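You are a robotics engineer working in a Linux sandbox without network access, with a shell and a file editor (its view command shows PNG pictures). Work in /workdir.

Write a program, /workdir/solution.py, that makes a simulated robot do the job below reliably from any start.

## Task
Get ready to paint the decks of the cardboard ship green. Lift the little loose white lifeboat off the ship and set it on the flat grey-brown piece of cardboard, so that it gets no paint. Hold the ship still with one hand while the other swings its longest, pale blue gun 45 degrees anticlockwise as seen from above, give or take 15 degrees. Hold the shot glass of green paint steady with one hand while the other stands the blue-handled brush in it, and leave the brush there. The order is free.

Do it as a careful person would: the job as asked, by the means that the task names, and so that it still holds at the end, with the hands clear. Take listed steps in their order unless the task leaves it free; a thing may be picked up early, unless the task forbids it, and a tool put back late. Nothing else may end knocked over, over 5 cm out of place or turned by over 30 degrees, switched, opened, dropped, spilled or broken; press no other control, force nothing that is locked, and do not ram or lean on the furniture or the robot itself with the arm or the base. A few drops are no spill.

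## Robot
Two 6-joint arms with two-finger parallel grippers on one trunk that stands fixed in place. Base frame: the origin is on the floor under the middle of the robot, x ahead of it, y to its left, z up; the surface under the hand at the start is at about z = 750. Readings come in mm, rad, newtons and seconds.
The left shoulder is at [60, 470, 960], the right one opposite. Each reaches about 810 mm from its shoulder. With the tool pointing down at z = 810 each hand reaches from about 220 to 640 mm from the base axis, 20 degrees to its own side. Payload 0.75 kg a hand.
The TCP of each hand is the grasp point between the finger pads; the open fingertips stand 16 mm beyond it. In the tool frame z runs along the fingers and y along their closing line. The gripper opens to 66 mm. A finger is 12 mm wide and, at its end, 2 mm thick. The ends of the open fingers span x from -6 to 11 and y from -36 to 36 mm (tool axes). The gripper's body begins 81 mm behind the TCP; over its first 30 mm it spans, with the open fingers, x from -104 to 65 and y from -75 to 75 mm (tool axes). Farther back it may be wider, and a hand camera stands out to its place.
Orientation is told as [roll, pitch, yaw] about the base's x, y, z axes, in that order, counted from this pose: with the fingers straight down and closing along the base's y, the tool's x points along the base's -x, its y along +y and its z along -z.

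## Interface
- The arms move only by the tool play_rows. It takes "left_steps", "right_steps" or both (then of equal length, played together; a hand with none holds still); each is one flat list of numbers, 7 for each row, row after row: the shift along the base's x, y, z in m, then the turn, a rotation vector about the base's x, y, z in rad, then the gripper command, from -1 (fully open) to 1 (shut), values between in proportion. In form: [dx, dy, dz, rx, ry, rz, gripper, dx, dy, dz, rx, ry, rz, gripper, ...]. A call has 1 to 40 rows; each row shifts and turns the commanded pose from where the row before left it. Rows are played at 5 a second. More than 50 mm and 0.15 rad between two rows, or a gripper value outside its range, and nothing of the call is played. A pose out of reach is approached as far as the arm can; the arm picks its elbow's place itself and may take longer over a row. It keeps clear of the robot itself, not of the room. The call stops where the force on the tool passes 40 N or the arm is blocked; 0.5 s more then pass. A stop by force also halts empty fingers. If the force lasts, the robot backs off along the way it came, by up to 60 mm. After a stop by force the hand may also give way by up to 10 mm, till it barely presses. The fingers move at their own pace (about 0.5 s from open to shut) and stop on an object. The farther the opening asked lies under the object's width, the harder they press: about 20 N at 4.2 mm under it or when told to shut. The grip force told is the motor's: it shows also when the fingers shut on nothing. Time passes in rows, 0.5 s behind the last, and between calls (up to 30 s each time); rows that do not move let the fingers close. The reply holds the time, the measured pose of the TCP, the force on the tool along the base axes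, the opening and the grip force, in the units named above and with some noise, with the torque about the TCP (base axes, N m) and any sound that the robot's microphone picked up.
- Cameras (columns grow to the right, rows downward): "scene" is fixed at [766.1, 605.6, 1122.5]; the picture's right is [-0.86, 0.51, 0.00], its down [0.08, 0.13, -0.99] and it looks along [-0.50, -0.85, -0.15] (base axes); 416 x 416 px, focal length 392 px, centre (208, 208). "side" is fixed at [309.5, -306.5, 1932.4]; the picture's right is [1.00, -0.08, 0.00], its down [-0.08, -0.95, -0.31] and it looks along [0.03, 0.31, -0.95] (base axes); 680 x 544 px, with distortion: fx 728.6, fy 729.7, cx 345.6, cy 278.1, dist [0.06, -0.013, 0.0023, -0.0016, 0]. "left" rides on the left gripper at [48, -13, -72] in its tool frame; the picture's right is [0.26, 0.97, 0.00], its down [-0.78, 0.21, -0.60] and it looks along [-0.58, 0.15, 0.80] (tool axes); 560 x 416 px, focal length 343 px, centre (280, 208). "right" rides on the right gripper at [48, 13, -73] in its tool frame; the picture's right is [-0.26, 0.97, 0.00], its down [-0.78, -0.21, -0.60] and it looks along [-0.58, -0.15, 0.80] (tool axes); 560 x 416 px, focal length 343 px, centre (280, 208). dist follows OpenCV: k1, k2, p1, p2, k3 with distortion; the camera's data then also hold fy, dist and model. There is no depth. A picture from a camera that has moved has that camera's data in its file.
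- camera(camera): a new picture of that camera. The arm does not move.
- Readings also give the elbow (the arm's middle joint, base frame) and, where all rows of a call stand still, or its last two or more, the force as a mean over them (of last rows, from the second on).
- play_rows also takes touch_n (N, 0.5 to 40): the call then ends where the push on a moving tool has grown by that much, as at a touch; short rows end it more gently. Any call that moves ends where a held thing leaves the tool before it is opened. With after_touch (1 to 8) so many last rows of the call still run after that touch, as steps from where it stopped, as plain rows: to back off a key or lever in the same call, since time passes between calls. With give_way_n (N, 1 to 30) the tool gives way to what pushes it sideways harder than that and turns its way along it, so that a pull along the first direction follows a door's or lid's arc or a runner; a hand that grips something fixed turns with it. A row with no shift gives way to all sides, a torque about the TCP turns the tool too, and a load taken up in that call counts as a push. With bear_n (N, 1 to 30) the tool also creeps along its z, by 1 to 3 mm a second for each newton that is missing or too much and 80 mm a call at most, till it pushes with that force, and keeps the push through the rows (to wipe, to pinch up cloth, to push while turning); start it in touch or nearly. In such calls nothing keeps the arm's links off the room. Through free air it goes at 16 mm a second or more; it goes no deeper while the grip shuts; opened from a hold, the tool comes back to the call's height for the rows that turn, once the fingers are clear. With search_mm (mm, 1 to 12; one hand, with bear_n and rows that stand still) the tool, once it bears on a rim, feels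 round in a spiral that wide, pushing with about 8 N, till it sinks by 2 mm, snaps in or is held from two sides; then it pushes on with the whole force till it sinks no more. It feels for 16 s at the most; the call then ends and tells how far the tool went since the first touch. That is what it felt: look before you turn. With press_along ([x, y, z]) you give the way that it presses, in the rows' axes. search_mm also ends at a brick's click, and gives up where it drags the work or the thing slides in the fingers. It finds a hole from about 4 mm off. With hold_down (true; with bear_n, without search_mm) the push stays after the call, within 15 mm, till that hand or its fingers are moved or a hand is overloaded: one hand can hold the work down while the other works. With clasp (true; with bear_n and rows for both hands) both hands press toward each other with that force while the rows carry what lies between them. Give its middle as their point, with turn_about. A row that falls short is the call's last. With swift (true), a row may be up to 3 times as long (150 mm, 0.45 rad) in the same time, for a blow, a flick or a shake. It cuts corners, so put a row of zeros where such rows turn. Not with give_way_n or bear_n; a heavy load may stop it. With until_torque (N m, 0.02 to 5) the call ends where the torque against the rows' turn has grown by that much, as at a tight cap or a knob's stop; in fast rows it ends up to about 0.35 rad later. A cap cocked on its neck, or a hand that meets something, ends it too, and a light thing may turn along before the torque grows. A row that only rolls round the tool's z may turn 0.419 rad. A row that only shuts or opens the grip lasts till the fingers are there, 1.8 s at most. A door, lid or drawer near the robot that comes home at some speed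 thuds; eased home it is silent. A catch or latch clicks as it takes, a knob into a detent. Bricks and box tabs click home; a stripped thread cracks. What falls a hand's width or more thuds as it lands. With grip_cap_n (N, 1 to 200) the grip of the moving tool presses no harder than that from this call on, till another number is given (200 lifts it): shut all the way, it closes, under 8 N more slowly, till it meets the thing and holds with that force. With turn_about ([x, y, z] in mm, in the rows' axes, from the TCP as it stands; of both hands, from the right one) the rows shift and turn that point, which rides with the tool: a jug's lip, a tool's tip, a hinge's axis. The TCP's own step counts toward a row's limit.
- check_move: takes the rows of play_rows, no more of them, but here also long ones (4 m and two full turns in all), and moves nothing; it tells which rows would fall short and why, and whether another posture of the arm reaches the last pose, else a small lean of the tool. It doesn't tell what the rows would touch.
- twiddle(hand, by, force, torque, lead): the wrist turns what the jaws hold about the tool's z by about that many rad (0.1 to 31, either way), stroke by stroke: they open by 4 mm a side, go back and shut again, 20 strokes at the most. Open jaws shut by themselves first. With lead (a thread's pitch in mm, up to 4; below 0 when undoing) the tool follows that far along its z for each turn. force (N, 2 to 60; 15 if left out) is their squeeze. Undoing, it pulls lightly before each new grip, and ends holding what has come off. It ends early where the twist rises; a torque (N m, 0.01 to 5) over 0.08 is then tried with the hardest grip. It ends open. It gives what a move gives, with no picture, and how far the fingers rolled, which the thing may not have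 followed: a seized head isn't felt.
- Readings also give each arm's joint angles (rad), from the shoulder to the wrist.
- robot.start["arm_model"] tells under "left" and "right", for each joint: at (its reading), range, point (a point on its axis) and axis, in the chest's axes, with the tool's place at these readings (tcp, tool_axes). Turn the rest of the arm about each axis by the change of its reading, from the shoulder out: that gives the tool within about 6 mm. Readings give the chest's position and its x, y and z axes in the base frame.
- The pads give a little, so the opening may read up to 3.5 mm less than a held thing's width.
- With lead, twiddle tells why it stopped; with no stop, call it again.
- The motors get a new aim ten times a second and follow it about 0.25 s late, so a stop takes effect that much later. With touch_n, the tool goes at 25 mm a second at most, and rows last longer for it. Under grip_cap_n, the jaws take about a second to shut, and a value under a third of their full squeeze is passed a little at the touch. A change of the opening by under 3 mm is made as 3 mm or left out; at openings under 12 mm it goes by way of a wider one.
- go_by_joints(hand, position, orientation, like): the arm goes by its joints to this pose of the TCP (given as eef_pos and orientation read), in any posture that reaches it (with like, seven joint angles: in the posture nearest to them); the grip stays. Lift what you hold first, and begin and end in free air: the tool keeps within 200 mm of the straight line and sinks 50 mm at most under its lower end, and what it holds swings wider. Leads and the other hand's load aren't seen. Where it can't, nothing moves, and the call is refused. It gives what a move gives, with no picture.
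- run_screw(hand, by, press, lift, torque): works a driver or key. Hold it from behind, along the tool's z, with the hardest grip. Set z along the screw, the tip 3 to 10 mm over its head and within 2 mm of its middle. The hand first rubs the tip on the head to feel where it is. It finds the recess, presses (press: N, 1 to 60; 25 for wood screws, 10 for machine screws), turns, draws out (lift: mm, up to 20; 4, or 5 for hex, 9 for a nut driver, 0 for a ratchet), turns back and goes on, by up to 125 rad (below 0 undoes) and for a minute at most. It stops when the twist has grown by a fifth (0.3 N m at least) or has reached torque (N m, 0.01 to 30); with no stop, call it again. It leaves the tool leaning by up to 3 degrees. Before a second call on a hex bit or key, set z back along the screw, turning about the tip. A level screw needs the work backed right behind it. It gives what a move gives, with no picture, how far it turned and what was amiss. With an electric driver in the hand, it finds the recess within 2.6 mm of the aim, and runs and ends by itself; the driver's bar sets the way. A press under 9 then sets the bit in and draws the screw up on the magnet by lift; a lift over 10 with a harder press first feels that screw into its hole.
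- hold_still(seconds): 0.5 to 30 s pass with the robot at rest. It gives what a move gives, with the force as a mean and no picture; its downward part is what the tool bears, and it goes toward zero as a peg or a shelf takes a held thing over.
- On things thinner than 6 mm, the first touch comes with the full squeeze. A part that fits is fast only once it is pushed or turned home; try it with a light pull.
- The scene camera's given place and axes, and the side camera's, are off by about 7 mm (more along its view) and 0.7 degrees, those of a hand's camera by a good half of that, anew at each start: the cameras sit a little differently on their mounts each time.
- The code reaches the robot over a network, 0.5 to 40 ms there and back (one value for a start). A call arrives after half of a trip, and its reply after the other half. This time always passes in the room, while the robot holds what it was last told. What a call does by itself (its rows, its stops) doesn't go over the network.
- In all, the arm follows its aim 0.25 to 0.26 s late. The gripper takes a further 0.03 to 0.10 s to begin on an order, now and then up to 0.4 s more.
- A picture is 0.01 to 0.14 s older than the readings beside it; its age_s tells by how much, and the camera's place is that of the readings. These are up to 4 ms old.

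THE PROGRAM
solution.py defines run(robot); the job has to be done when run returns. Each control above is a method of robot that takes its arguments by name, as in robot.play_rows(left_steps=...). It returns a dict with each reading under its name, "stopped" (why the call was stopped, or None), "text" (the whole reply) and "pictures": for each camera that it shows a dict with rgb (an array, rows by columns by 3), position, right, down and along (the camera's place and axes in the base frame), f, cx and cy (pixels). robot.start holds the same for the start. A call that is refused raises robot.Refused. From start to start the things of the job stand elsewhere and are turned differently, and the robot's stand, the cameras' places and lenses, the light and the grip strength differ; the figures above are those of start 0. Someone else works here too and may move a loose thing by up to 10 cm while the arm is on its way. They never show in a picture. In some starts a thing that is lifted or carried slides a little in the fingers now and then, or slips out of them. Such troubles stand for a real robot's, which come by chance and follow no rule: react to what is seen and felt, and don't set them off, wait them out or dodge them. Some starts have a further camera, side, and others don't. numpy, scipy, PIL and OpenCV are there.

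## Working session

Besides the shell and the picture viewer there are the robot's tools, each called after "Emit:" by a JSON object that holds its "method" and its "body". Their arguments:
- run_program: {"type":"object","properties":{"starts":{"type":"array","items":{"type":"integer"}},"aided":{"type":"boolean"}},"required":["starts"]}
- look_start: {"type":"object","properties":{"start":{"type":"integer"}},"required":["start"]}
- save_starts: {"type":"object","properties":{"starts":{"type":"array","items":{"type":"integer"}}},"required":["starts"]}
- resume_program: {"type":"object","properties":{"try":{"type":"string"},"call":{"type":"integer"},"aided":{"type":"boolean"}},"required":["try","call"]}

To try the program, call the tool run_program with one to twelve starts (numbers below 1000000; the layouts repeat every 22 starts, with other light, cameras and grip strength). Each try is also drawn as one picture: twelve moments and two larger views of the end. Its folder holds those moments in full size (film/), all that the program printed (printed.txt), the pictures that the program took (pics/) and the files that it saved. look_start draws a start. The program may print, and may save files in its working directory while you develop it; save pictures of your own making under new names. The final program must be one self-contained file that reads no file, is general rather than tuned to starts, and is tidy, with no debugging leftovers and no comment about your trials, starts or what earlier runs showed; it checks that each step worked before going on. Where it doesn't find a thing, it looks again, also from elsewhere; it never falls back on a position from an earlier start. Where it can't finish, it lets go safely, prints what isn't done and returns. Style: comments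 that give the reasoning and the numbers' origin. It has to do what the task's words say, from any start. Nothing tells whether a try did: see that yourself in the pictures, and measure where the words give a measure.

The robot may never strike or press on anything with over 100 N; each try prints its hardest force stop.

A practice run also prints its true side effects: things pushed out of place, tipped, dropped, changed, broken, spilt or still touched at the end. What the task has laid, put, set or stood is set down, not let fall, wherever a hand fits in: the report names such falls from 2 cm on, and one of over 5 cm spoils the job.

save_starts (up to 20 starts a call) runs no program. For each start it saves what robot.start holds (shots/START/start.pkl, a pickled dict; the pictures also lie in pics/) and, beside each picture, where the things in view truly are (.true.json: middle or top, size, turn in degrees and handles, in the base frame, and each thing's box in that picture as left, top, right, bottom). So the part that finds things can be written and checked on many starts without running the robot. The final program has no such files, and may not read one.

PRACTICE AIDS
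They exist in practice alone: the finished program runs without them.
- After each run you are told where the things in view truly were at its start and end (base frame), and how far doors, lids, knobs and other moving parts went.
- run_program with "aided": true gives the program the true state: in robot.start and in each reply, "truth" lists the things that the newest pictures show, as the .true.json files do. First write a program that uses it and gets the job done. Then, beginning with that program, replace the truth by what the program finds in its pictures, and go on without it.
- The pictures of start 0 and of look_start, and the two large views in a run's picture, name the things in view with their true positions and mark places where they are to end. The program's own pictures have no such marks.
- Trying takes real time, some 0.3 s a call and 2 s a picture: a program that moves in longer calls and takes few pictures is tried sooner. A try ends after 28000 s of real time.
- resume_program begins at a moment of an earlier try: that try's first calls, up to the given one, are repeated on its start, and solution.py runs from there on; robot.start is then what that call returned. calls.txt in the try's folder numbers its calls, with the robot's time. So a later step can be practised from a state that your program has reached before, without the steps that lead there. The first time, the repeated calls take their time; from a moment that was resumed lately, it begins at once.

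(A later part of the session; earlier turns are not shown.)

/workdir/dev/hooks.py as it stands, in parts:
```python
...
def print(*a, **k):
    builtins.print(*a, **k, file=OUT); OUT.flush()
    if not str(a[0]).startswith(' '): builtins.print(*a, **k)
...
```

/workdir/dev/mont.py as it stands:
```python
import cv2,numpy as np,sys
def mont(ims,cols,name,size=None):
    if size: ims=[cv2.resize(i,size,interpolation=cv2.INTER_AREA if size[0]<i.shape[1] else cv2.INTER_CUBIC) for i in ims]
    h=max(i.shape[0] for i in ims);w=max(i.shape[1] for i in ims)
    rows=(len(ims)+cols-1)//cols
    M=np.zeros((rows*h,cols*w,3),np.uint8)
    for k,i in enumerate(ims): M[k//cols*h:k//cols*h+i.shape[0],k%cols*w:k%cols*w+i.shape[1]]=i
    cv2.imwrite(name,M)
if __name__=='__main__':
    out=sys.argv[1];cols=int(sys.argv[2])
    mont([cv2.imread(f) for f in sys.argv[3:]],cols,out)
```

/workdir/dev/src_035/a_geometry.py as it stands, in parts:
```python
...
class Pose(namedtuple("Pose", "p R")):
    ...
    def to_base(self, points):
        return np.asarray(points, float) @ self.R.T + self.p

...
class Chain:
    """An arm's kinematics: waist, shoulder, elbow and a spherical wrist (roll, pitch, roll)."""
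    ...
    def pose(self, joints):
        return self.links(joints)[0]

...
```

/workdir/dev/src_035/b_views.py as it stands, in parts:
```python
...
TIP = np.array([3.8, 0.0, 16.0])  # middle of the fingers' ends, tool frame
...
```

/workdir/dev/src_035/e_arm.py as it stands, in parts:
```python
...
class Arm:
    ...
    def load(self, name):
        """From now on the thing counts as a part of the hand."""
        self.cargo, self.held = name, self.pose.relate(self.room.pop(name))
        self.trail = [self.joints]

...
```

Emit:
{"method": "run_program", "body": {"starts": [152,153,154,155,156,157,158,159], "aided": true}}

```text
start 152: the program ran to its end; ended at 395 s after 251 calls; force stops 0; side effects: none; picture: runs/036_start152/film.png
truly, at the start (base frame, mm): lifeboat middle [520.0, -168.0, 806.0], turned -90.0 degrees; cardboard test panel middle [282.0, 43.0, 751.0], turned -41.0 degrees; cardboard ship middle [535.0, -16.0, 843.0], turned -96.0 degrees; gun turret middle [543.0, 71.0, 849.0], turned to 0.0 degrees (shut 0.0, open 70.0); shot glass of paint middle [396.0, 84.0, 775.0], turned -161.0 degrees; flat paint brush middle [409.0, -163.0, 754.0], turned 83.0 degrees; red flag middle [534.0, -38.0, 938.0], turned -96.0 degrees; sponge middle [455.0, -375.0, 766.0]
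truly, at the end (base frame, mm): lifeboat middle [282.0, 48.0, 757.0], turned -61.0 degrees; cardboard test panel middle [282.0, 42.0, 751.0], turned -41.0 degrees; cardboard ship middle [535.0, -15.0, 843.0], turned -95.0 degrees; gun turret middle [532.0, 69.0, 849.0], turned to 43.5 degrees (shut 0.0, open 70.0); shot glass of paint middle [398.0, 84.0, 775.0], turned -161.0 degrees; flat paint brush middle [357.0, 123.0, 863.0], turned -45.0 degrees; round paint brush middle [415.0, -546.0, 753.0], turned 88.0 degrees; red paint pot cap middle [510.0, -565.0, 798.0], turned -90.0 degrees; empty shot glass middle [490.0, -475.0, 775.0], turned -90.0 degrees; sponge middle [455.0, -375.0, 766.0]; red paint pot middle [510.0, -565.0, 775.0], turned -90.0 degrees; rinse jar middle [590.0, -410.0, 792.0], turned -90.0 degrees; grey paint pot cap middle [620.0, -550.0, 798.0], turned -90.0 degrees; lamp arm middle [634.0, 368.0, 1353.0], turned to 0.0 degrees (shut 0.0, open 35.0)
truly, parts that move: gun turret turns from 0 (shut) to 70 (open) degrees: 0 at the start, -0.3 to 43.7 on the way, 43.5 at the end; lamp arm turns from 0 (shut) to 35 (open) degrees: 0 at the start, 0 to 0 on the way, 0 at the end
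Slip lifeboat [334.  -40.5 792.3]
Trouble: simulated slip
tipped? True None None true [333.0, -38.0, 756.0] [46.0, 16.0, 10.0]
tipped? True None None true [282.0, 48.0, 757.0] [46.0, 16.0, 10.0]
Slip brush [399.9  63.4 968.8]
Trouble: simulated slip
All steps are done and checked.

start 153: the program ran to its end; ended at 550 s after 350 calls; force stops 0; side effects: none; picture: runs/036_start153/film.png
truly, at the start (base frame, mm): lifeboat middle [570.0, -118.0, 806.0], turned -90.0 degrees; cardboard test panel middle [259.0, -48.0, 751.0], turned -15.0 degrees; cardboard ship middle [585.0, 34.0, 843.0], turned -96.0 degrees; gun turret middle [593.0, 121.0, 849.0], turned to 0.0 degrees (shut 0.0, open 70.0); shot glass of paint middle [336.0, 94.0, 775.0], turned 99.0 degrees; flat paint brush middle [338.0, -172.0, 754.0], turned 7.0 degrees; red flag middle [584.0, 12.0, 938.0], turned -96.0 degrees
truly, at the end (base frame, mm): lifeboat middle [260.0, -49.0, 757.0], turned -68.0 degrees; cardboard test panel middle [259.0, -48.0, 751.0], turned -15.0 degrees; cardboard ship middle [584.0, 34.0, 843.0], turned -96.0 degrees; gun turret middle [582.0, 118.0, 849.0], turned to 43.3 degrees (shut 0.0, open 70.0); shot glass of paint middle [340.0, 93.0, 775.0], turned 100.0 degrees; flat paint brush middle [287.0, 84.0, 868.0], turned 9.0 degrees; round paint brush middle [465.0, -496.0, 753.0], turned 88.0 degrees; red paint pot cap middle [560.0, -515.0, 798.0], turned -90.0 degrees; empty shot glass middle [540.0, -425.0, 775.0], turned -90.0 degrees; red paint pot middle [560.0, -515.0, 775.0], turned -90.0 degrees; sponge middle [505.0, -325.0, 766.0]
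truly, parts that move: gun turret turns from 0 (shut) to 70 (open) degrees: 0 at the start, 0 to 43.6 on the way, 43.3 at the end; lamp arm turns from 0 (shut) to 35 (open) degrees: 0 at the start, 0 to 0 on the way, 0 at the end; dryer switch slides from 0 (shut) to 22 (open) mm: -0 at the start, -0 to -0 on the way, -0 at the end
Slip lifeboat [ 479.8 -149.   795.3]
Trouble: simulated slip
tipped? True None None true [480.0, -147.0, 755.0] [46.0, 16.0, 10.0]
tipped? True None None true [260.0, -49.0, 757.0] [46.0, 16.0, 10.0]
Slip brush [315.   75.9 881.8]
Trouble: simulated slip
All steps are done and checked.

start 154: the program ran to its end; ended at 548 s after 348 calls; force stops 0; side effects: none; picture: runs/036_start154/film.png
truly, at the start (base frame, mm): lifeboat middle [570.0, -118.0, 806.0], turned -90.0 degrees; cardboard test panel middle [235.0, 43.0, 751.0], turned -88.0 degrees; cardboard ship middle [585.0, 34.0, 843.0], turned -96.0 degrees; gun turret middle [593.0, 121.0, 849.0], turned to 0.0 degrees (shut 0.0, open 70.0); shot glass of paint middle [416.0, 53.0, 775.0], turned -105.0 degrees; flat paint brush middle [459.0, -113.0, 754.0], turned 83.0 degrees; round paint brush middle [465.0, -496.0, 753.0], turned 88.0 degrees; dryer switch middle [565.0, -716.0, 800.0], slid to -0.0 (shut 0.0, open 22.0); red paint pot cap middle [560.0, -515.0, 798.0], turned -90.0 degrees
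truly, at the end (base frame, mm): lifeboat middle [232.0, 48.0, 757.0], turned -54.0 degrees; cardboard test panel middle [235.0, 43.0, 751.0], turned -88.0 degrees; cardboard ship middle [585.0, 34.0, 843.0], turned -96.0 degrees; gun turret middle [583.0, 117.0, 849.0], turned to 43.5 degrees (shut 0.0, open 70.0); shot glass of paint middle [414.0, 53.0, 775.0], turned -105.0 degrees; flat paint brush middle [358.0, 46.0, 863.0], turned 7.0 degrees; round paint brush middle [465.0, -496.0, 753.0], turned 88.0 degrees; red paint pot cap middle [560.0, -515.0, 798.0], turned -90.0 degrees; empty shot glass middle [540.0, -425.0, 775.0], turned -90.0 degrees; red paint pot middle [560.0, -515.0, 775.0], turned -90.0 degrees; sponge middle [505.0, -325.0, 766.0]
truly, parts that move: gun turret turns from 0 (shut) to 70 (open) degrees: 0 at the start, -0.2 to 43.6 on the way, 43.5 at the end; dryer switch slides from 0 (shut) to 22 (open) mm: -0 at the start, -0 to -0 on the way, -0 at the end; lamp arm turns from 0 (shut) to 35 (open) degrees: 0 at the start, 0 to 0 on the way, 0 at the end
Slip lifeboat [337.5 -29.7 796.2]
Trouble: simulated slip
tipped? True None None true [343.0, -34.0, 755.0] [46.0, 16.0, 10.0]
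tipped? True None None true [232.0, 48.0, 757.0] [46.0, 16.0, 10.0]
Slip brush [ 441.6  -60.5 1081.9]
Trouble: simulated slip
All steps are done and checked.

start 155: the program ran to its end; ended at 480 s after 305 calls; force stops 0; side effects: none; picture: runs/036_start155/film.png
truly, at the start (base frame, mm): lifeboat middle [570.0, -168.0, 806.0], turned -90.0 degrees; cardboard test panel middle [295.0, -187.0, 751.0], turned -91.0 degrees; cardboard ship middle [585.0, -16.0, 843.0], turned -96.0 degrees; gun turret middle [593.0, 71.0, 849.0], turned to 0.0 degrees (shut 0.0, open 70.0); shot glass of paint middle [409.0, 24.0, 775.0], turned -75.0 degrees; flat paint brush middle [429.0, -181.0, 754.0], turned 87.0 degrees; red flag middle [584.0, -38.0, 938.0], turned -96.0 degrees; sponge middle [505.0, -375.0, 766.0]
truly, at the end (base frame, mm): lifeboat middle [290.0, -190.0, 757.0], turned -71.0 degrees; cardboard test panel middle [295.0, -187.0, 751.0], turned -91.0 degrees; cardboard ship middle [585.0, -16.0, 843.0], turned -96.0 degrees; gun turret middle [583.0, 68.0, 849.0], turned to 45.0 degrees (shut 0.0, open 70.0); shot glass of paint middle [415.0, 22.0, 775.0], turned -73.0 degrees; flat paint brush middle [362.0, 20.0, 867.0], turned 2.0 degrees; round paint brush middle [465.0, -546.0, 753.0], turned 88.0 degrees; red paint pot cap middle [560.0, -565.0, 798.0], turned -90.0 degrees; empty shot glass middle [540.0, -475.0, 775.0], turned -90.0 degrees; sponge middle [505.0, -375.0, 766.0]; red paint pot middle [560.0, -565.0, 775.0], turned -90.0 degrees
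truly, parts that move: gun turret turns from 0 (shut) to 70 (open) degrees: 0 at the start, -0.4 to 45.3 on the way, 45 at the end; lamp arm turns from 0 (shut) to 35 (open) degrees: 0 at the start, 0 to 0 on the way, 0 at the end
Slip lifeboat [ 557.6 -172.9  822.7]
Trouble: simulated slip
tipped? True None None true [290.0, -190.0, 757.0] [46.0, 16.0, 10.0]
Slip brush [ 424.  -172.   830.3]
Trouble: simulated slip
All steps are done and checked.

start 156: the program ran to its end; ended at 624 s after 404 calls; force stops 0; side effects: test panel was pushed out of place; picture: runs/036_start156/film.png
truly, at the start (base frame, mm): lifeboat middle [570.0, -118.0, 806.0], turned -90.0 degrees; cardboard test panel middle [256.0, 12.0, 751.0], turned 101.0 degrees; cardboard ship middle [585.0, 34.0, 843.0], turned -96.0 degrees; gun turret middle [593.0, 121.0, 849.0], turned to 0.0 degrees (shut 0.0, open 70.0); shot glass of paint middle [391.0, 107.0, 775.0], turned 154.0 degrees; flat paint brush middle [327.0, -146.0, 754.0], turned 3.0 degrees; dryer switch middle [565.0, -716.0, 800.0], slid to -0.0 (shut 0.0, open 22.0); red paint pot cap middle [560.0, -515.0, 798.0], turned -90.0 degrees; round paint brush middle [465.0, -496.0, 753.0], turned 88.0 degrees; hair dryer middle [586.0, -673.0, 778.0], turned -90.0 degrees; red paint pot middle [560.0, -515.0, 775.0], turned -90.0 degrees; empty shot glass middle [540.0, -425.0, 775.0], turned -90.0 degrees
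truly, at the end (base frame, mm): lifeboat middle [306.0, 37.0, 757.0], turned -53.0 degrees; cardboard test panel middle [319.0, 40.0, 751.0], turned 103.0 degrees; cardboard ship middle [585.0, 34.0, 843.0], turned -96.0 degrees; gun turret middle [583.0, 117.0, 849.0], turned to 45.0 degrees (shut 0.0, open 70.0); shot glass of paint middle [396.0, 106.0, 775.0], turned 153.0 degrees; flat paint brush middle [345.0, 92.0, 867.0], turned 18.0 degrees; round paint brush middle [465.0, -496.0, 753.0], turned 88.0 degrees; red paint pot cap middle [560.0, -515.0, 798.0], turned -90.0 degrees; empty shot glass middle [540.0, -425.0, 775.0], turned -90.0 degrees; red paint pot middle [560.0, -515.0, 775.0], turned -90.0 degrees; sponge middle [505.0, -325.0, 766.0]
truly, parts that move: gun turret turns from 0 (shut) to 70 (open) degrees: 0 at the start, -0.1 to 45 on the way, 45 at the end; dryer switch slides from 0 (shut) to 22 (open) mm: -0 at the start, -0 to -0 on the way, -0 at the end; lamp arm turns from 0 (shut) to 35 (open) degrees: 0 at the start, 0 to 0 on the way, 0 at the end
Slip lifeboat [250.1  11.6 795. ]
Trouble: simulated slip
tipped? True None None true [306.0, 37.0, 757.0] [46.0, 16.0, 10.0]
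Trouble: the brush is never where it was seen before
Trouble: the brush is never where it was seen before
Slip brush [376.1  87.3 907.3]
Trouble: simulated slip
All steps are done and checked.

start 157: the program ran to its end; ended at 576 s after 365 calls; force stops 0; side effects: none; picture: runs/036_start157/film.png
truly, at the start (base frame, mm): lifeboat middle [570.0, -218.0, 806.0], turned -90.0 degrees; cardboard test panel middle [239.0, -58.0, 751.0], turned -139.0 degrees; cardboard ship middle [585.0, -66.0, 843.0], turned -96.0 degrees; gun turret middle [593.0, 21.0, 849.0], turned to 0.0 degrees (shut 0.0, open 70.0); shot glass of paint middle [425.0, 103.0, 775.0], turned 3.0 degrees; flat paint brush middle [408.0, -245.0, 754.0], turned 73.0 degrees; dryer switch middle [565.0, -816.0, 800.0], slid to -0.0 (shut 0.0, open 22.0); round paint brush middle [465.0, -596.0, 753.0], turned 88.0 degrees; red flag middle [584.0, -88.0, 938.0], turned -96.0 degrees; red paint pot cap middle [560.0, -615.0, 798.0], turned -90.0 degrees; red paint pot middle [560.0, -615.0, 775.0], turned -90.0 degrees; hair dryer middle [586.0, -773.0, 778.0], turned -90.0 degrees; empty shot glass middle [540.0, -525.0, 775.0], turned -90.0 degrees
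truly, at the end (base frame, mm): lifeboat middle [235.0, -51.0, 757.0], turned -47.0 degrees; cardboard test panel middle [239.0, -59.0, 751.0], turned -139.0 degrees; cardboard ship middle [585.0, -65.0, 843.0], turned -96.0 degrees; gun turret middle [584.0, 19.0, 849.0], turned to 43.9 degrees (shut 0.0, open 70.0); shot glass of paint middle [431.0, 102.0, 775.0], turned 4.0 degrees; flat paint brush middle [376.0, 84.0, 864.0], turned 17.0 degrees; sponge middle [505.0, -425.0, 766.0]; round paint brush middle [465.0, -596.0, 753.0], turned 88.0 degrees; empty shot glass middle [540.0, -525.0, 775.0], turned -90.0 degrees; red paint pot cap middle [560.0, -615.0, 798.0], turned -90.0 degrees; red paint pot middle [560.0, -615.0, 775.0], turned -90.0 degrees
truly, parts that move: gun turret turns from 0 (shut) to 70 (open) degrees: 0 at the start, 0 to 44 on the way, 43.9 at the end; dryer switch slides from 0 (shut) to 22 (open) mm: -0 at the start, -0 to -0 on the way, -0 at the end; lamp arm turns from 0 (shut) to 35 (open) degrees: 0 at the start, 0 to 0 on the way, 0 at the end
Slip lifeboat [ 323.1 -109.2  793.9]
Trouble: simulated slip
tipped? True None None true [317.0, -113.0, 755.0] [46.0, 16.0, 10.0]
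tipped? True None None true [235.0, -51.0, 757.0] [46.0, 16.0, 10.0]
Slip brush [ 424.2 -227.3 1072.8]
Trouble: simulated slip
All steps are done and checked.

start 158: the program ran to its end; ended at 429 s after 266 calls; force stops 0; side effects: none; picture: runs/036_start158/film.png
truly, at the start (base frame, mm): lifeboat middle [520.0, -118.0, 806.0], turned -90.0 degrees; cardboard test panel middle [243.0, 2.0, 751.0], turned -168.0 degrees; cardboard ship middle [535.0, 34.0, 843.0], turned -96.0 degrees; gun turret middle [543.0, 121.0, 849.0], turned to 0.0 degrees (shut 0.0, open 70.0); shot glass of paint middle [383.0, 68.0, 775.0], turned -61.0 degrees; flat paint brush middle [387.0, -131.0, 754.0], turned -81.0 degrees; red flag middle [534.0, 12.0, 938.0], turned -96.0 degrees; sponge middle [455.0, -325.0, 766.0]
truly, at the end (base frame, mm): lifeboat middle [243.0, 0.0, 757.0], turned 115.0 degrees; cardboard test panel middle [243.0, 2.0, 751.0], turned -168.0 degrees; cardboard ship middle [536.0, 35.0, 843.0], turned -96.0 degrees; gun turret middle [534.0, 118.0, 849.0], turned to 44.5 degrees (shut 0.0, open 70.0); shot glass of paint middle [384.0, 67.0, 775.0], turned -61.0 degrees; flat paint brush middle [366.0, 117.0, 867.0], turned -70.0 degrees; round paint brush middle [415.0, -496.0, 753.0], turned 88.0 degrees; red paint pot cap middle [510.0, -515.0, 798.0], turned -90.0 degrees; empty shot glass middle [490.0, -425.0, 775.0], turned -90.0 degrees; red paint pot middle [510.0, -515.0, 775.0], turned -90.0 degrees; sponge middle [455.0, -325.0, 766.0]; grey paint pot cap middle [620.0, -500.0, 798.0], turned -90.0 degrees; rinse jar middle [590.0, -360.0, 792.0], turned -90.0 degrees
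truly, parts that move: gun turret turns from 0 (shut) to 70 (open) degrees: 0 at the start, 0 to 44.5 on the way, 44.5 at the end; lamp arm turns from 0 (shut) to 35 (open) degrees: 0 at the start, 0 to 0 on the way, 0 at the end
Slip lifeboat [357.1 -80.3 793.1]
Trouble: simulated slip
tipped? True None None true [361.0, -79.0, 755.0] [46.0, 16.0, 10.0]
tipped? True None None true [243.0, 0.0, 757.0] [46.0, 16.0, 10.0]
Slip brush [378.5  55.2 911.3]
Trouble: simulated slip
All steps are done and checked.

start 159: the program ran to its end; ended at 393 s after 250 calls; force stops 0; side effects: none; picture: runs/036_start159/film.png
truly, at the start (base frame, mm): lifeboat middle [520.0, -118.0, 806.0], turned -90.0 degrees; cardboard test panel middle [270.0, -147.0, 751.0], turned -169.0 degrees; cardboard ship middle [535.0, 34.0, 843.0], turned -96.0 degrees; gun turret middle [543.0, 121.0, 849.0], turned to 0.0 degrees (shut 0.0, open 70.0); shot glass of paint middle [336.0, 113.0, 775.0], turned -11.0 degrees; flat paint brush middle [409.0, -113.0, 754.0], turned 83.0 degrees; dryer switch middle [515.0, -716.0, 800.0], slid to -0.0 (shut 0.0, open 22.0); red flag middle [534.0, 12.0, 938.0], turned -96.0 degrees; red paint pot cap middle [510.0, -515.0, 798.0], turned -90.0 degrees; hair dryer middle [536.0, -673.0, 778.0], turned -90.0 degrees; round paint brush middle [415.0, -496.0, 753.0], turned 88.0 degrees; red paint pot middle [510.0, -515.0, 775.0], turned -90.0 degrees; glue gun trigger middle [521.0, -940.0, 764.0], slid to -0.0 (shut 0.0, open 11.0); glue gun switch middle [560.0, -938.0, 781.0], slid to 0.0 (shut 0.0, open 12.0); empty shot glass middle [490.0, -425.0, 775.0], turned -90.0 degrees; hot glue gun middle [517.0, -920.0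, 764.0], turned -90.0 degrees
truly, at the end (base frame, mm): lifeboat middle [271.0, -140.0, 757.0], turned -66.0 degrees; cardboard test panel middle [270.0, -147.0, 751.0], turned -169.0 degrees; cardboard ship middle [537.0, 34.0, 843.0], turned -95.0 degrees; gun turret middle [535.0, 118.0, 849.0], turned to 41.8 degrees (shut 0.0, open 70.0); shot glass of paint middle [339.0, 112.0, 775.0], turned -13.0 degrees; flat paint brush middle [287.0, 148.0, 863.0], turned -33.0 degrees; round paint brush middle [415.0, -496.0, 753.0], turned 88.0 degrees; red paint pot cap middle [510.0, -515.0, 798.0], turned -90.0 degrees; empty shot glass middle [490.0, -425.0, 775.0], turned -90.0 degrees; red paint pot middle [510.0, -515.0, 775.0], turned -90.0 degrees; sponge middle [455.0, -325.0, 766.0]; lamp arm middle [634.0, 418.0, 1353.0], turned to 0.0 degrees (shut 0.0, open 35.0); dryer switch middle [515.0, -716.0, 800.0], slid to -0.0 (shut 0.0, open 22.0); grey paint pot cap middle [620.0, -500.0, 798.0], turned -90.0 degrees; rinse jar middle [590.0, -360.0, 792.0], turned -90.0 degrees
truly, parts that move: gun turret turns from 0 (shut) to 70 (open) degrees: 0 at the start, 0 to 41.8 on the way, 41.8 at the end; dryer switch slides from 0 (shut) to 22 (open) mm: -0 at the start, -0 to -0 on the way, -0 at the end; glue gun trigger slides from 0 (shut) to 11 (open) mm: -0 at the start, -0 to -0 on the way, -0 at the end; glue gun switch slides from 0 (shut) to 12 (open) mm: 0 at the start, 0 to 0 on the way, 0 at the end; lamp arm turns from 0 (shut) to 35 (open) degrees: 0 at the start, 0 to 0 on the way, 0 at the end
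Slip lifeboat [ 429.3 -125.3  839.6]
Trouble: simulated slip
tipped? True None None true [433.0, -126.0, 755.0] [46.0, 16.0, 10.0]
tipped? True None None true [271.0, -140.0, 757.0] [46.0, 16.0, 10.0]
Slip brush [333.3  98.  924.5]
Trouble: simulated slip
All steps are done and checked.
```

```bash
cd /workdir/dev; cat > h11.py <<'EOF'
import pickle,sys,numpy as np
D=pickle.load(open(f'/workdir/runs/{sys.argv[1]}/log.pkl','rb'))
from lib import *
np.set_printoptions(precision=0,suppress=True,linewidth=200)
ch={h:Chain(D['start'],h) for h in ('right','left')}
last={}
for e in D['trace']:
    P=ch[e['hand']].pose(e['reading']); out=[]
    for n,t in e['truth'].items():
        c=np.array(t['centre'])
        if n in last and np.abs(c-last[n]).max()>1.5 and n in sys.argv[2].split(','): out.append(f'{n} {last[n]}->{c}')
        if n not in last or np.abs(c-last[n]).max()>1.5: last[n]=c
    if out: print(e['n'],'%.1f'%e['t'],e['hand'],'tip',P.to_base(TIP),'gap %.0f'%e['gap'],e['load'],*out)
EOF
python -W ignore h11.py 036_start156 "cardboard test panel,flat paint brush" | head -40; grep -v "approach" ../runs/036_start156/dev.txt | cut -c1-130 | head -70
```

```text
14 128.6 right tip [249.  10. 773.] gap 23 lifeboat cardboard test panel [256.  12. 751.]->[319.  40. 751.]
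37 370.9 right tip [ 322. -145.  789.] gap 6 brush flat paint brush [ 327. -146.  754.]->[ 328. -145.  788.]
37 372.6 right tip [ 323. -144.  817.] gap 6 brush flat paint brush [ 328. -145.  788.]->[ 330. -144.  816.]
37 376.7 left tip [399. 251. 932.] gap 66 None flat paint brush [ 330. -144.  816.]->[ 330. -143.  818.]
38 385.0 left tip [394. 128. 802.] gap 66 None flat paint brush [ 330. -143.  818.]->[ 331. -142.  820.]
38 396.1 left tip [392. 102. 774.] gap 66 None flat paint brush [ 331. -142.  820.]->[ 331. -142.  822.]
38 402.2 right tip [ 335. -121.  966.] gap 6 brush flat paint brush [ 331. -142.  822.]->[ 343. -121.  967.]
38 404.1 right tip [365. -54. 934.] gap 6 brush flat paint brush [ 343. -121.  967.]->[372. -58. 932.]
38 406.0 right tip [380.  46. 938.] gap 6 brush flat paint brush [372. -58. 932.]->[384.  43. 933.]
38 407.7 right tip [398. 108. 980.] gap 6 brush flat paint brush [384.  43. 933.]->[401. 107. 975.]
39 410.7 right tip [392. 108. 954.] gap 6 brush flat paint brush [401. 107. 975.]->[395. 107. 949.]
39 412.4 right tip [390. 107. 936.] gap 6 brush flat paint brush [395. 107. 949.]->[393. 107. 932.]
39 413.9 right tip [389. 107. 922.] gap 6 brush flat paint brush [393. 107. 932.]->[392. 107. 917.]
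39 415.0 right tip [392. 107. 916.] gap 6 brush flat paint brush [392. 107. 917.]->[395. 106. 911.]
39 416.1 right tip [391. 107. 909.] gap 6 brush flat paint brush [395. 106. 911.]->[395. 106. 905.]
40 420.1 right tip [381. 103. 902.] gap 6 brush flat paint brush [395. 106. 905.]->[385. 102. 898.]
40 422.0 right tip [369.  99. 897.] gap 6 brush flat paint brush [385. 102. 898.]->[375.  99. 892.]
40 423.5 right tip [365.  97. 895.] gap 14 brush flat paint brush [375.  99. 892.]->[370.  97. 880.]
40 425.2 right tip [364.  98. 894.] gap 6 brush flat paint brush [370.  97. 880.]->[372.  99. 881.]
40 428.4 right tip [374. 102. 903.] gap 6 brush flat paint brush [372.  99. 881.]->[380. 103. 889.]
40 430.5 right tip [388. 106. 910.] gap 6 brush flat paint brush [380. 103. 889.]->[391. 107. 896.]
40 432.6 right tip [391. 108. 918.] gap 6 brush flat paint brush [391. 107. 896.]->[393. 108. 906.]
40 434.7 right tip [392. 109. 948.] gap 6 brush flat paint brush [393. 108. 906.]->[395. 110. 935.]
40 436.9 right tip [392. 109. 983.] gap 6 brush flat paint brush [395. 110. 935.]->[394. 109. 971.]
40 439.0 right tip [361.   8. 931.] gap 6 brush flat paint brush [394. 109. 971.]->[371.   2. 921.]
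40 441.1 right tip [344. -95. 952.] gap 6 brush flat paint brush [371.   2. 921.]->[360. -99. 950.]
40 443.2 right tip [ 322. -135.  862.] gap 6 brush flat paint brush [360. -99. 950.]->[ 338. -134.  861.]
40 445.3 right tip [ 319. -147.  787.] gap 6 brush flat paint brush [ 338. -134.  861.]->[ 334. -147.  784.]
40 447.2 right tip [ 320. -147.  756.] gap 6 brush flat paint brush [ 334. -147.  784.]->[ 335. -147.  754.]
46 529.8 right tip [ 348. -145.  790.] gap 6 brush flat paint brush [ 335. -147.  754.]->[ 336. -146.  788.]
46 531.5 right tip [ 348. -146.  816.] gap 6 brush flat paint brush [ 336. -146.  788.]->[ 336. -147.  814.]
46 535.8 left tip [414. 252. 927.] gap 66 None flat paint brush [ 336. -147.  814.]->[ 337. -146.  816.]
47 544.2 left tip [402. 129. 803.] gap 66 None flat paint brush [ 337. -146.  816.]->[ 337. -145.  818.]
47 555.2 left tip [395. 102. 775.] gap 66 None flat paint brush [ 337. -145.  818.]->[ 338. -144.  820.]
47 561.4 right tip [ 360. -125.  972.] gap 6 brush flat paint brush [ 338. -144.  820.]->[ 349. -126.  969.]
47 563.3 right tip [388. -59. 930.] gap 6 brush flat paint brush [ 349. -126.  969.]->[379. -54. 933.]
47 565.2 right tip [391.  42. 923.] gap 6 brush flat paint brush [379. -54. 933.]->[388.  46. 933.]
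47 566.9 right tip [401. 109. 962.] gap 6 brush flat paint brush [388.  46. 933.]->[403. 109. 976.]
48 570.1 right tip [394. 109. 931.] gap 6 brush flat paint brush [403. 109. 976.]->[397. 109. 945.]
48 571.6 right tip [394. 109. 916.] gap 6 brush flat paint brush [397. 109. 945.]->[397. 109. 930.]
 12:ship f0.79 d[0. 0.] 0
 12:lifeboat f0.74 f0.52 f0.62 [ 569. -113.  802.]
 13:ship f0.68 d[-0.3 -1.3] 0
 13:lifeboat f0.75 f0.55 f0.39 d[ 0.6 -1.5] 1
 hold lifeboat 15.1
 hold lifeboat 15.1
Slip lifeboat [250.1  11.6 795. ]
Trouble: simulated slip
 14:lifeboat f0.57 f0.47 f0.52 s0.99 f0.82 f0.63 f0.87 d[57.2 26.3] 128
tipped? True None None true [306.0, 37.0, 757.0] [46.0, 16.0, 10.0]
 17:panel f0.64 f0.50 f0.53 f0.31 s0.95 s-0.10 d[ 18.6 -67.3] 5
 18:ship f0.62 d[0.7 0.5] -1
 19:tower f0.85 d[ 0.  -0.5] 0
 hold ship 22.1
 20:gun f0.32 s0.36 f0.17 f0.83 f0.83 d[ 0.8 -2.2] 0
 21:gun f0.62 f0.77 f0.77 d[1.  0.3] -0
 22:brush s0.67 f0.67 f0.67 f0.82 d[1.5 0.5] 0
 23:brush s0.60 f0.70 f0.70 f0.74 d[ 1.2 -0.4] 0
 24:brush s0.51 f0.68 f0.68 f0.71 d[ 2.5 -0.3] 0
 25:brush s0.59 f0.68 f0.68 f0.66 d[-2.3 -0. ] 0
 26:brush s0.50 f0.68 f0.69 f0.71 d[ 2.2 -0.3] 0
 27:brush s0.65 f0.65 f0.65 f0.60 d[-2.4  0.2] -0
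Trouble: the brush is never where it was seen before
 28:brush s0.67 f0.68 f0.68 f0.83 d[-1.5  0.6] -0
 29:brush s0.63 f0.66 f0.66 f0.62 d[ 1.2 -0.7] 1
 30:brush s0.50 f0.69 f0.68 f0.73 d[1.6 0. ] 0
 31:brush s0.58 f0.67 f0.67 f0.65 d[-1.5 -0. ] -0
 32:brush s0.55 f0.69 f0.69 f0.68 d[3.1 0.1] 0
 33:brush s0.58 f0.67 f0.67 f0.64 d[-3.1 -0. ] -0
Trouble: the brush is never where it was seen before
 34:brush s0.69 f0.68 f0.68 f0.83 d[-1.5  0.5] -0
 35:brush s0.52 f0.69 f0.69 f0.72 d[ 4.  -0.5] 1
 36:brush s0.66 f0.66 f0.66 f0.63 d[-1.4 -0. ] 0
 hold brush 6.0
 hold brush 6.0
 37:glass s0.85 f0.74 d[1.2 2.2] 0
 hold glass 38.6
 hold brush 6.0
 38:brush_turn 0.2
 39:brush_shift f0.45 [ 0.9  0.7 -0.7]
Slip brush [376.1  87.3 907.3]
Trouble: simulated slip
 40:brush s0.60 f0.64 f0.64 f0.69 d[ 7.  -0.1] -1
 41:brush s0.54 f0.66 f0.66 f0.54 d[ 1.  -0.5] 0
 42:brush s0.47 f0.67 f0.67 f0.54 d[ 3.1 -0. ] 0
 43:brush s0.54 f0.66 f0.66 f0.54 d[-3.2  0. ] -0
 44:brush s0.59 f0.64 f0.64 f0.52 d[0. 0.] 0
 45:brush s0.54 f0.66 f0.66 f0.54 d[ 0.3 -0. ] 0
 hold brush 6.2
 hold brush 6.2
 46:glass s0.87 f0.76 d[1.  2.8] 0
 hold glass 38.9
 hold brush 6.2
 47:brush_turn 0.2
 48:brush_shift f0.44 [-1.1  0.7  0.3]
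 50:brush f0.72 d[6.1 0.1] -0
All steps are done and checked.
```

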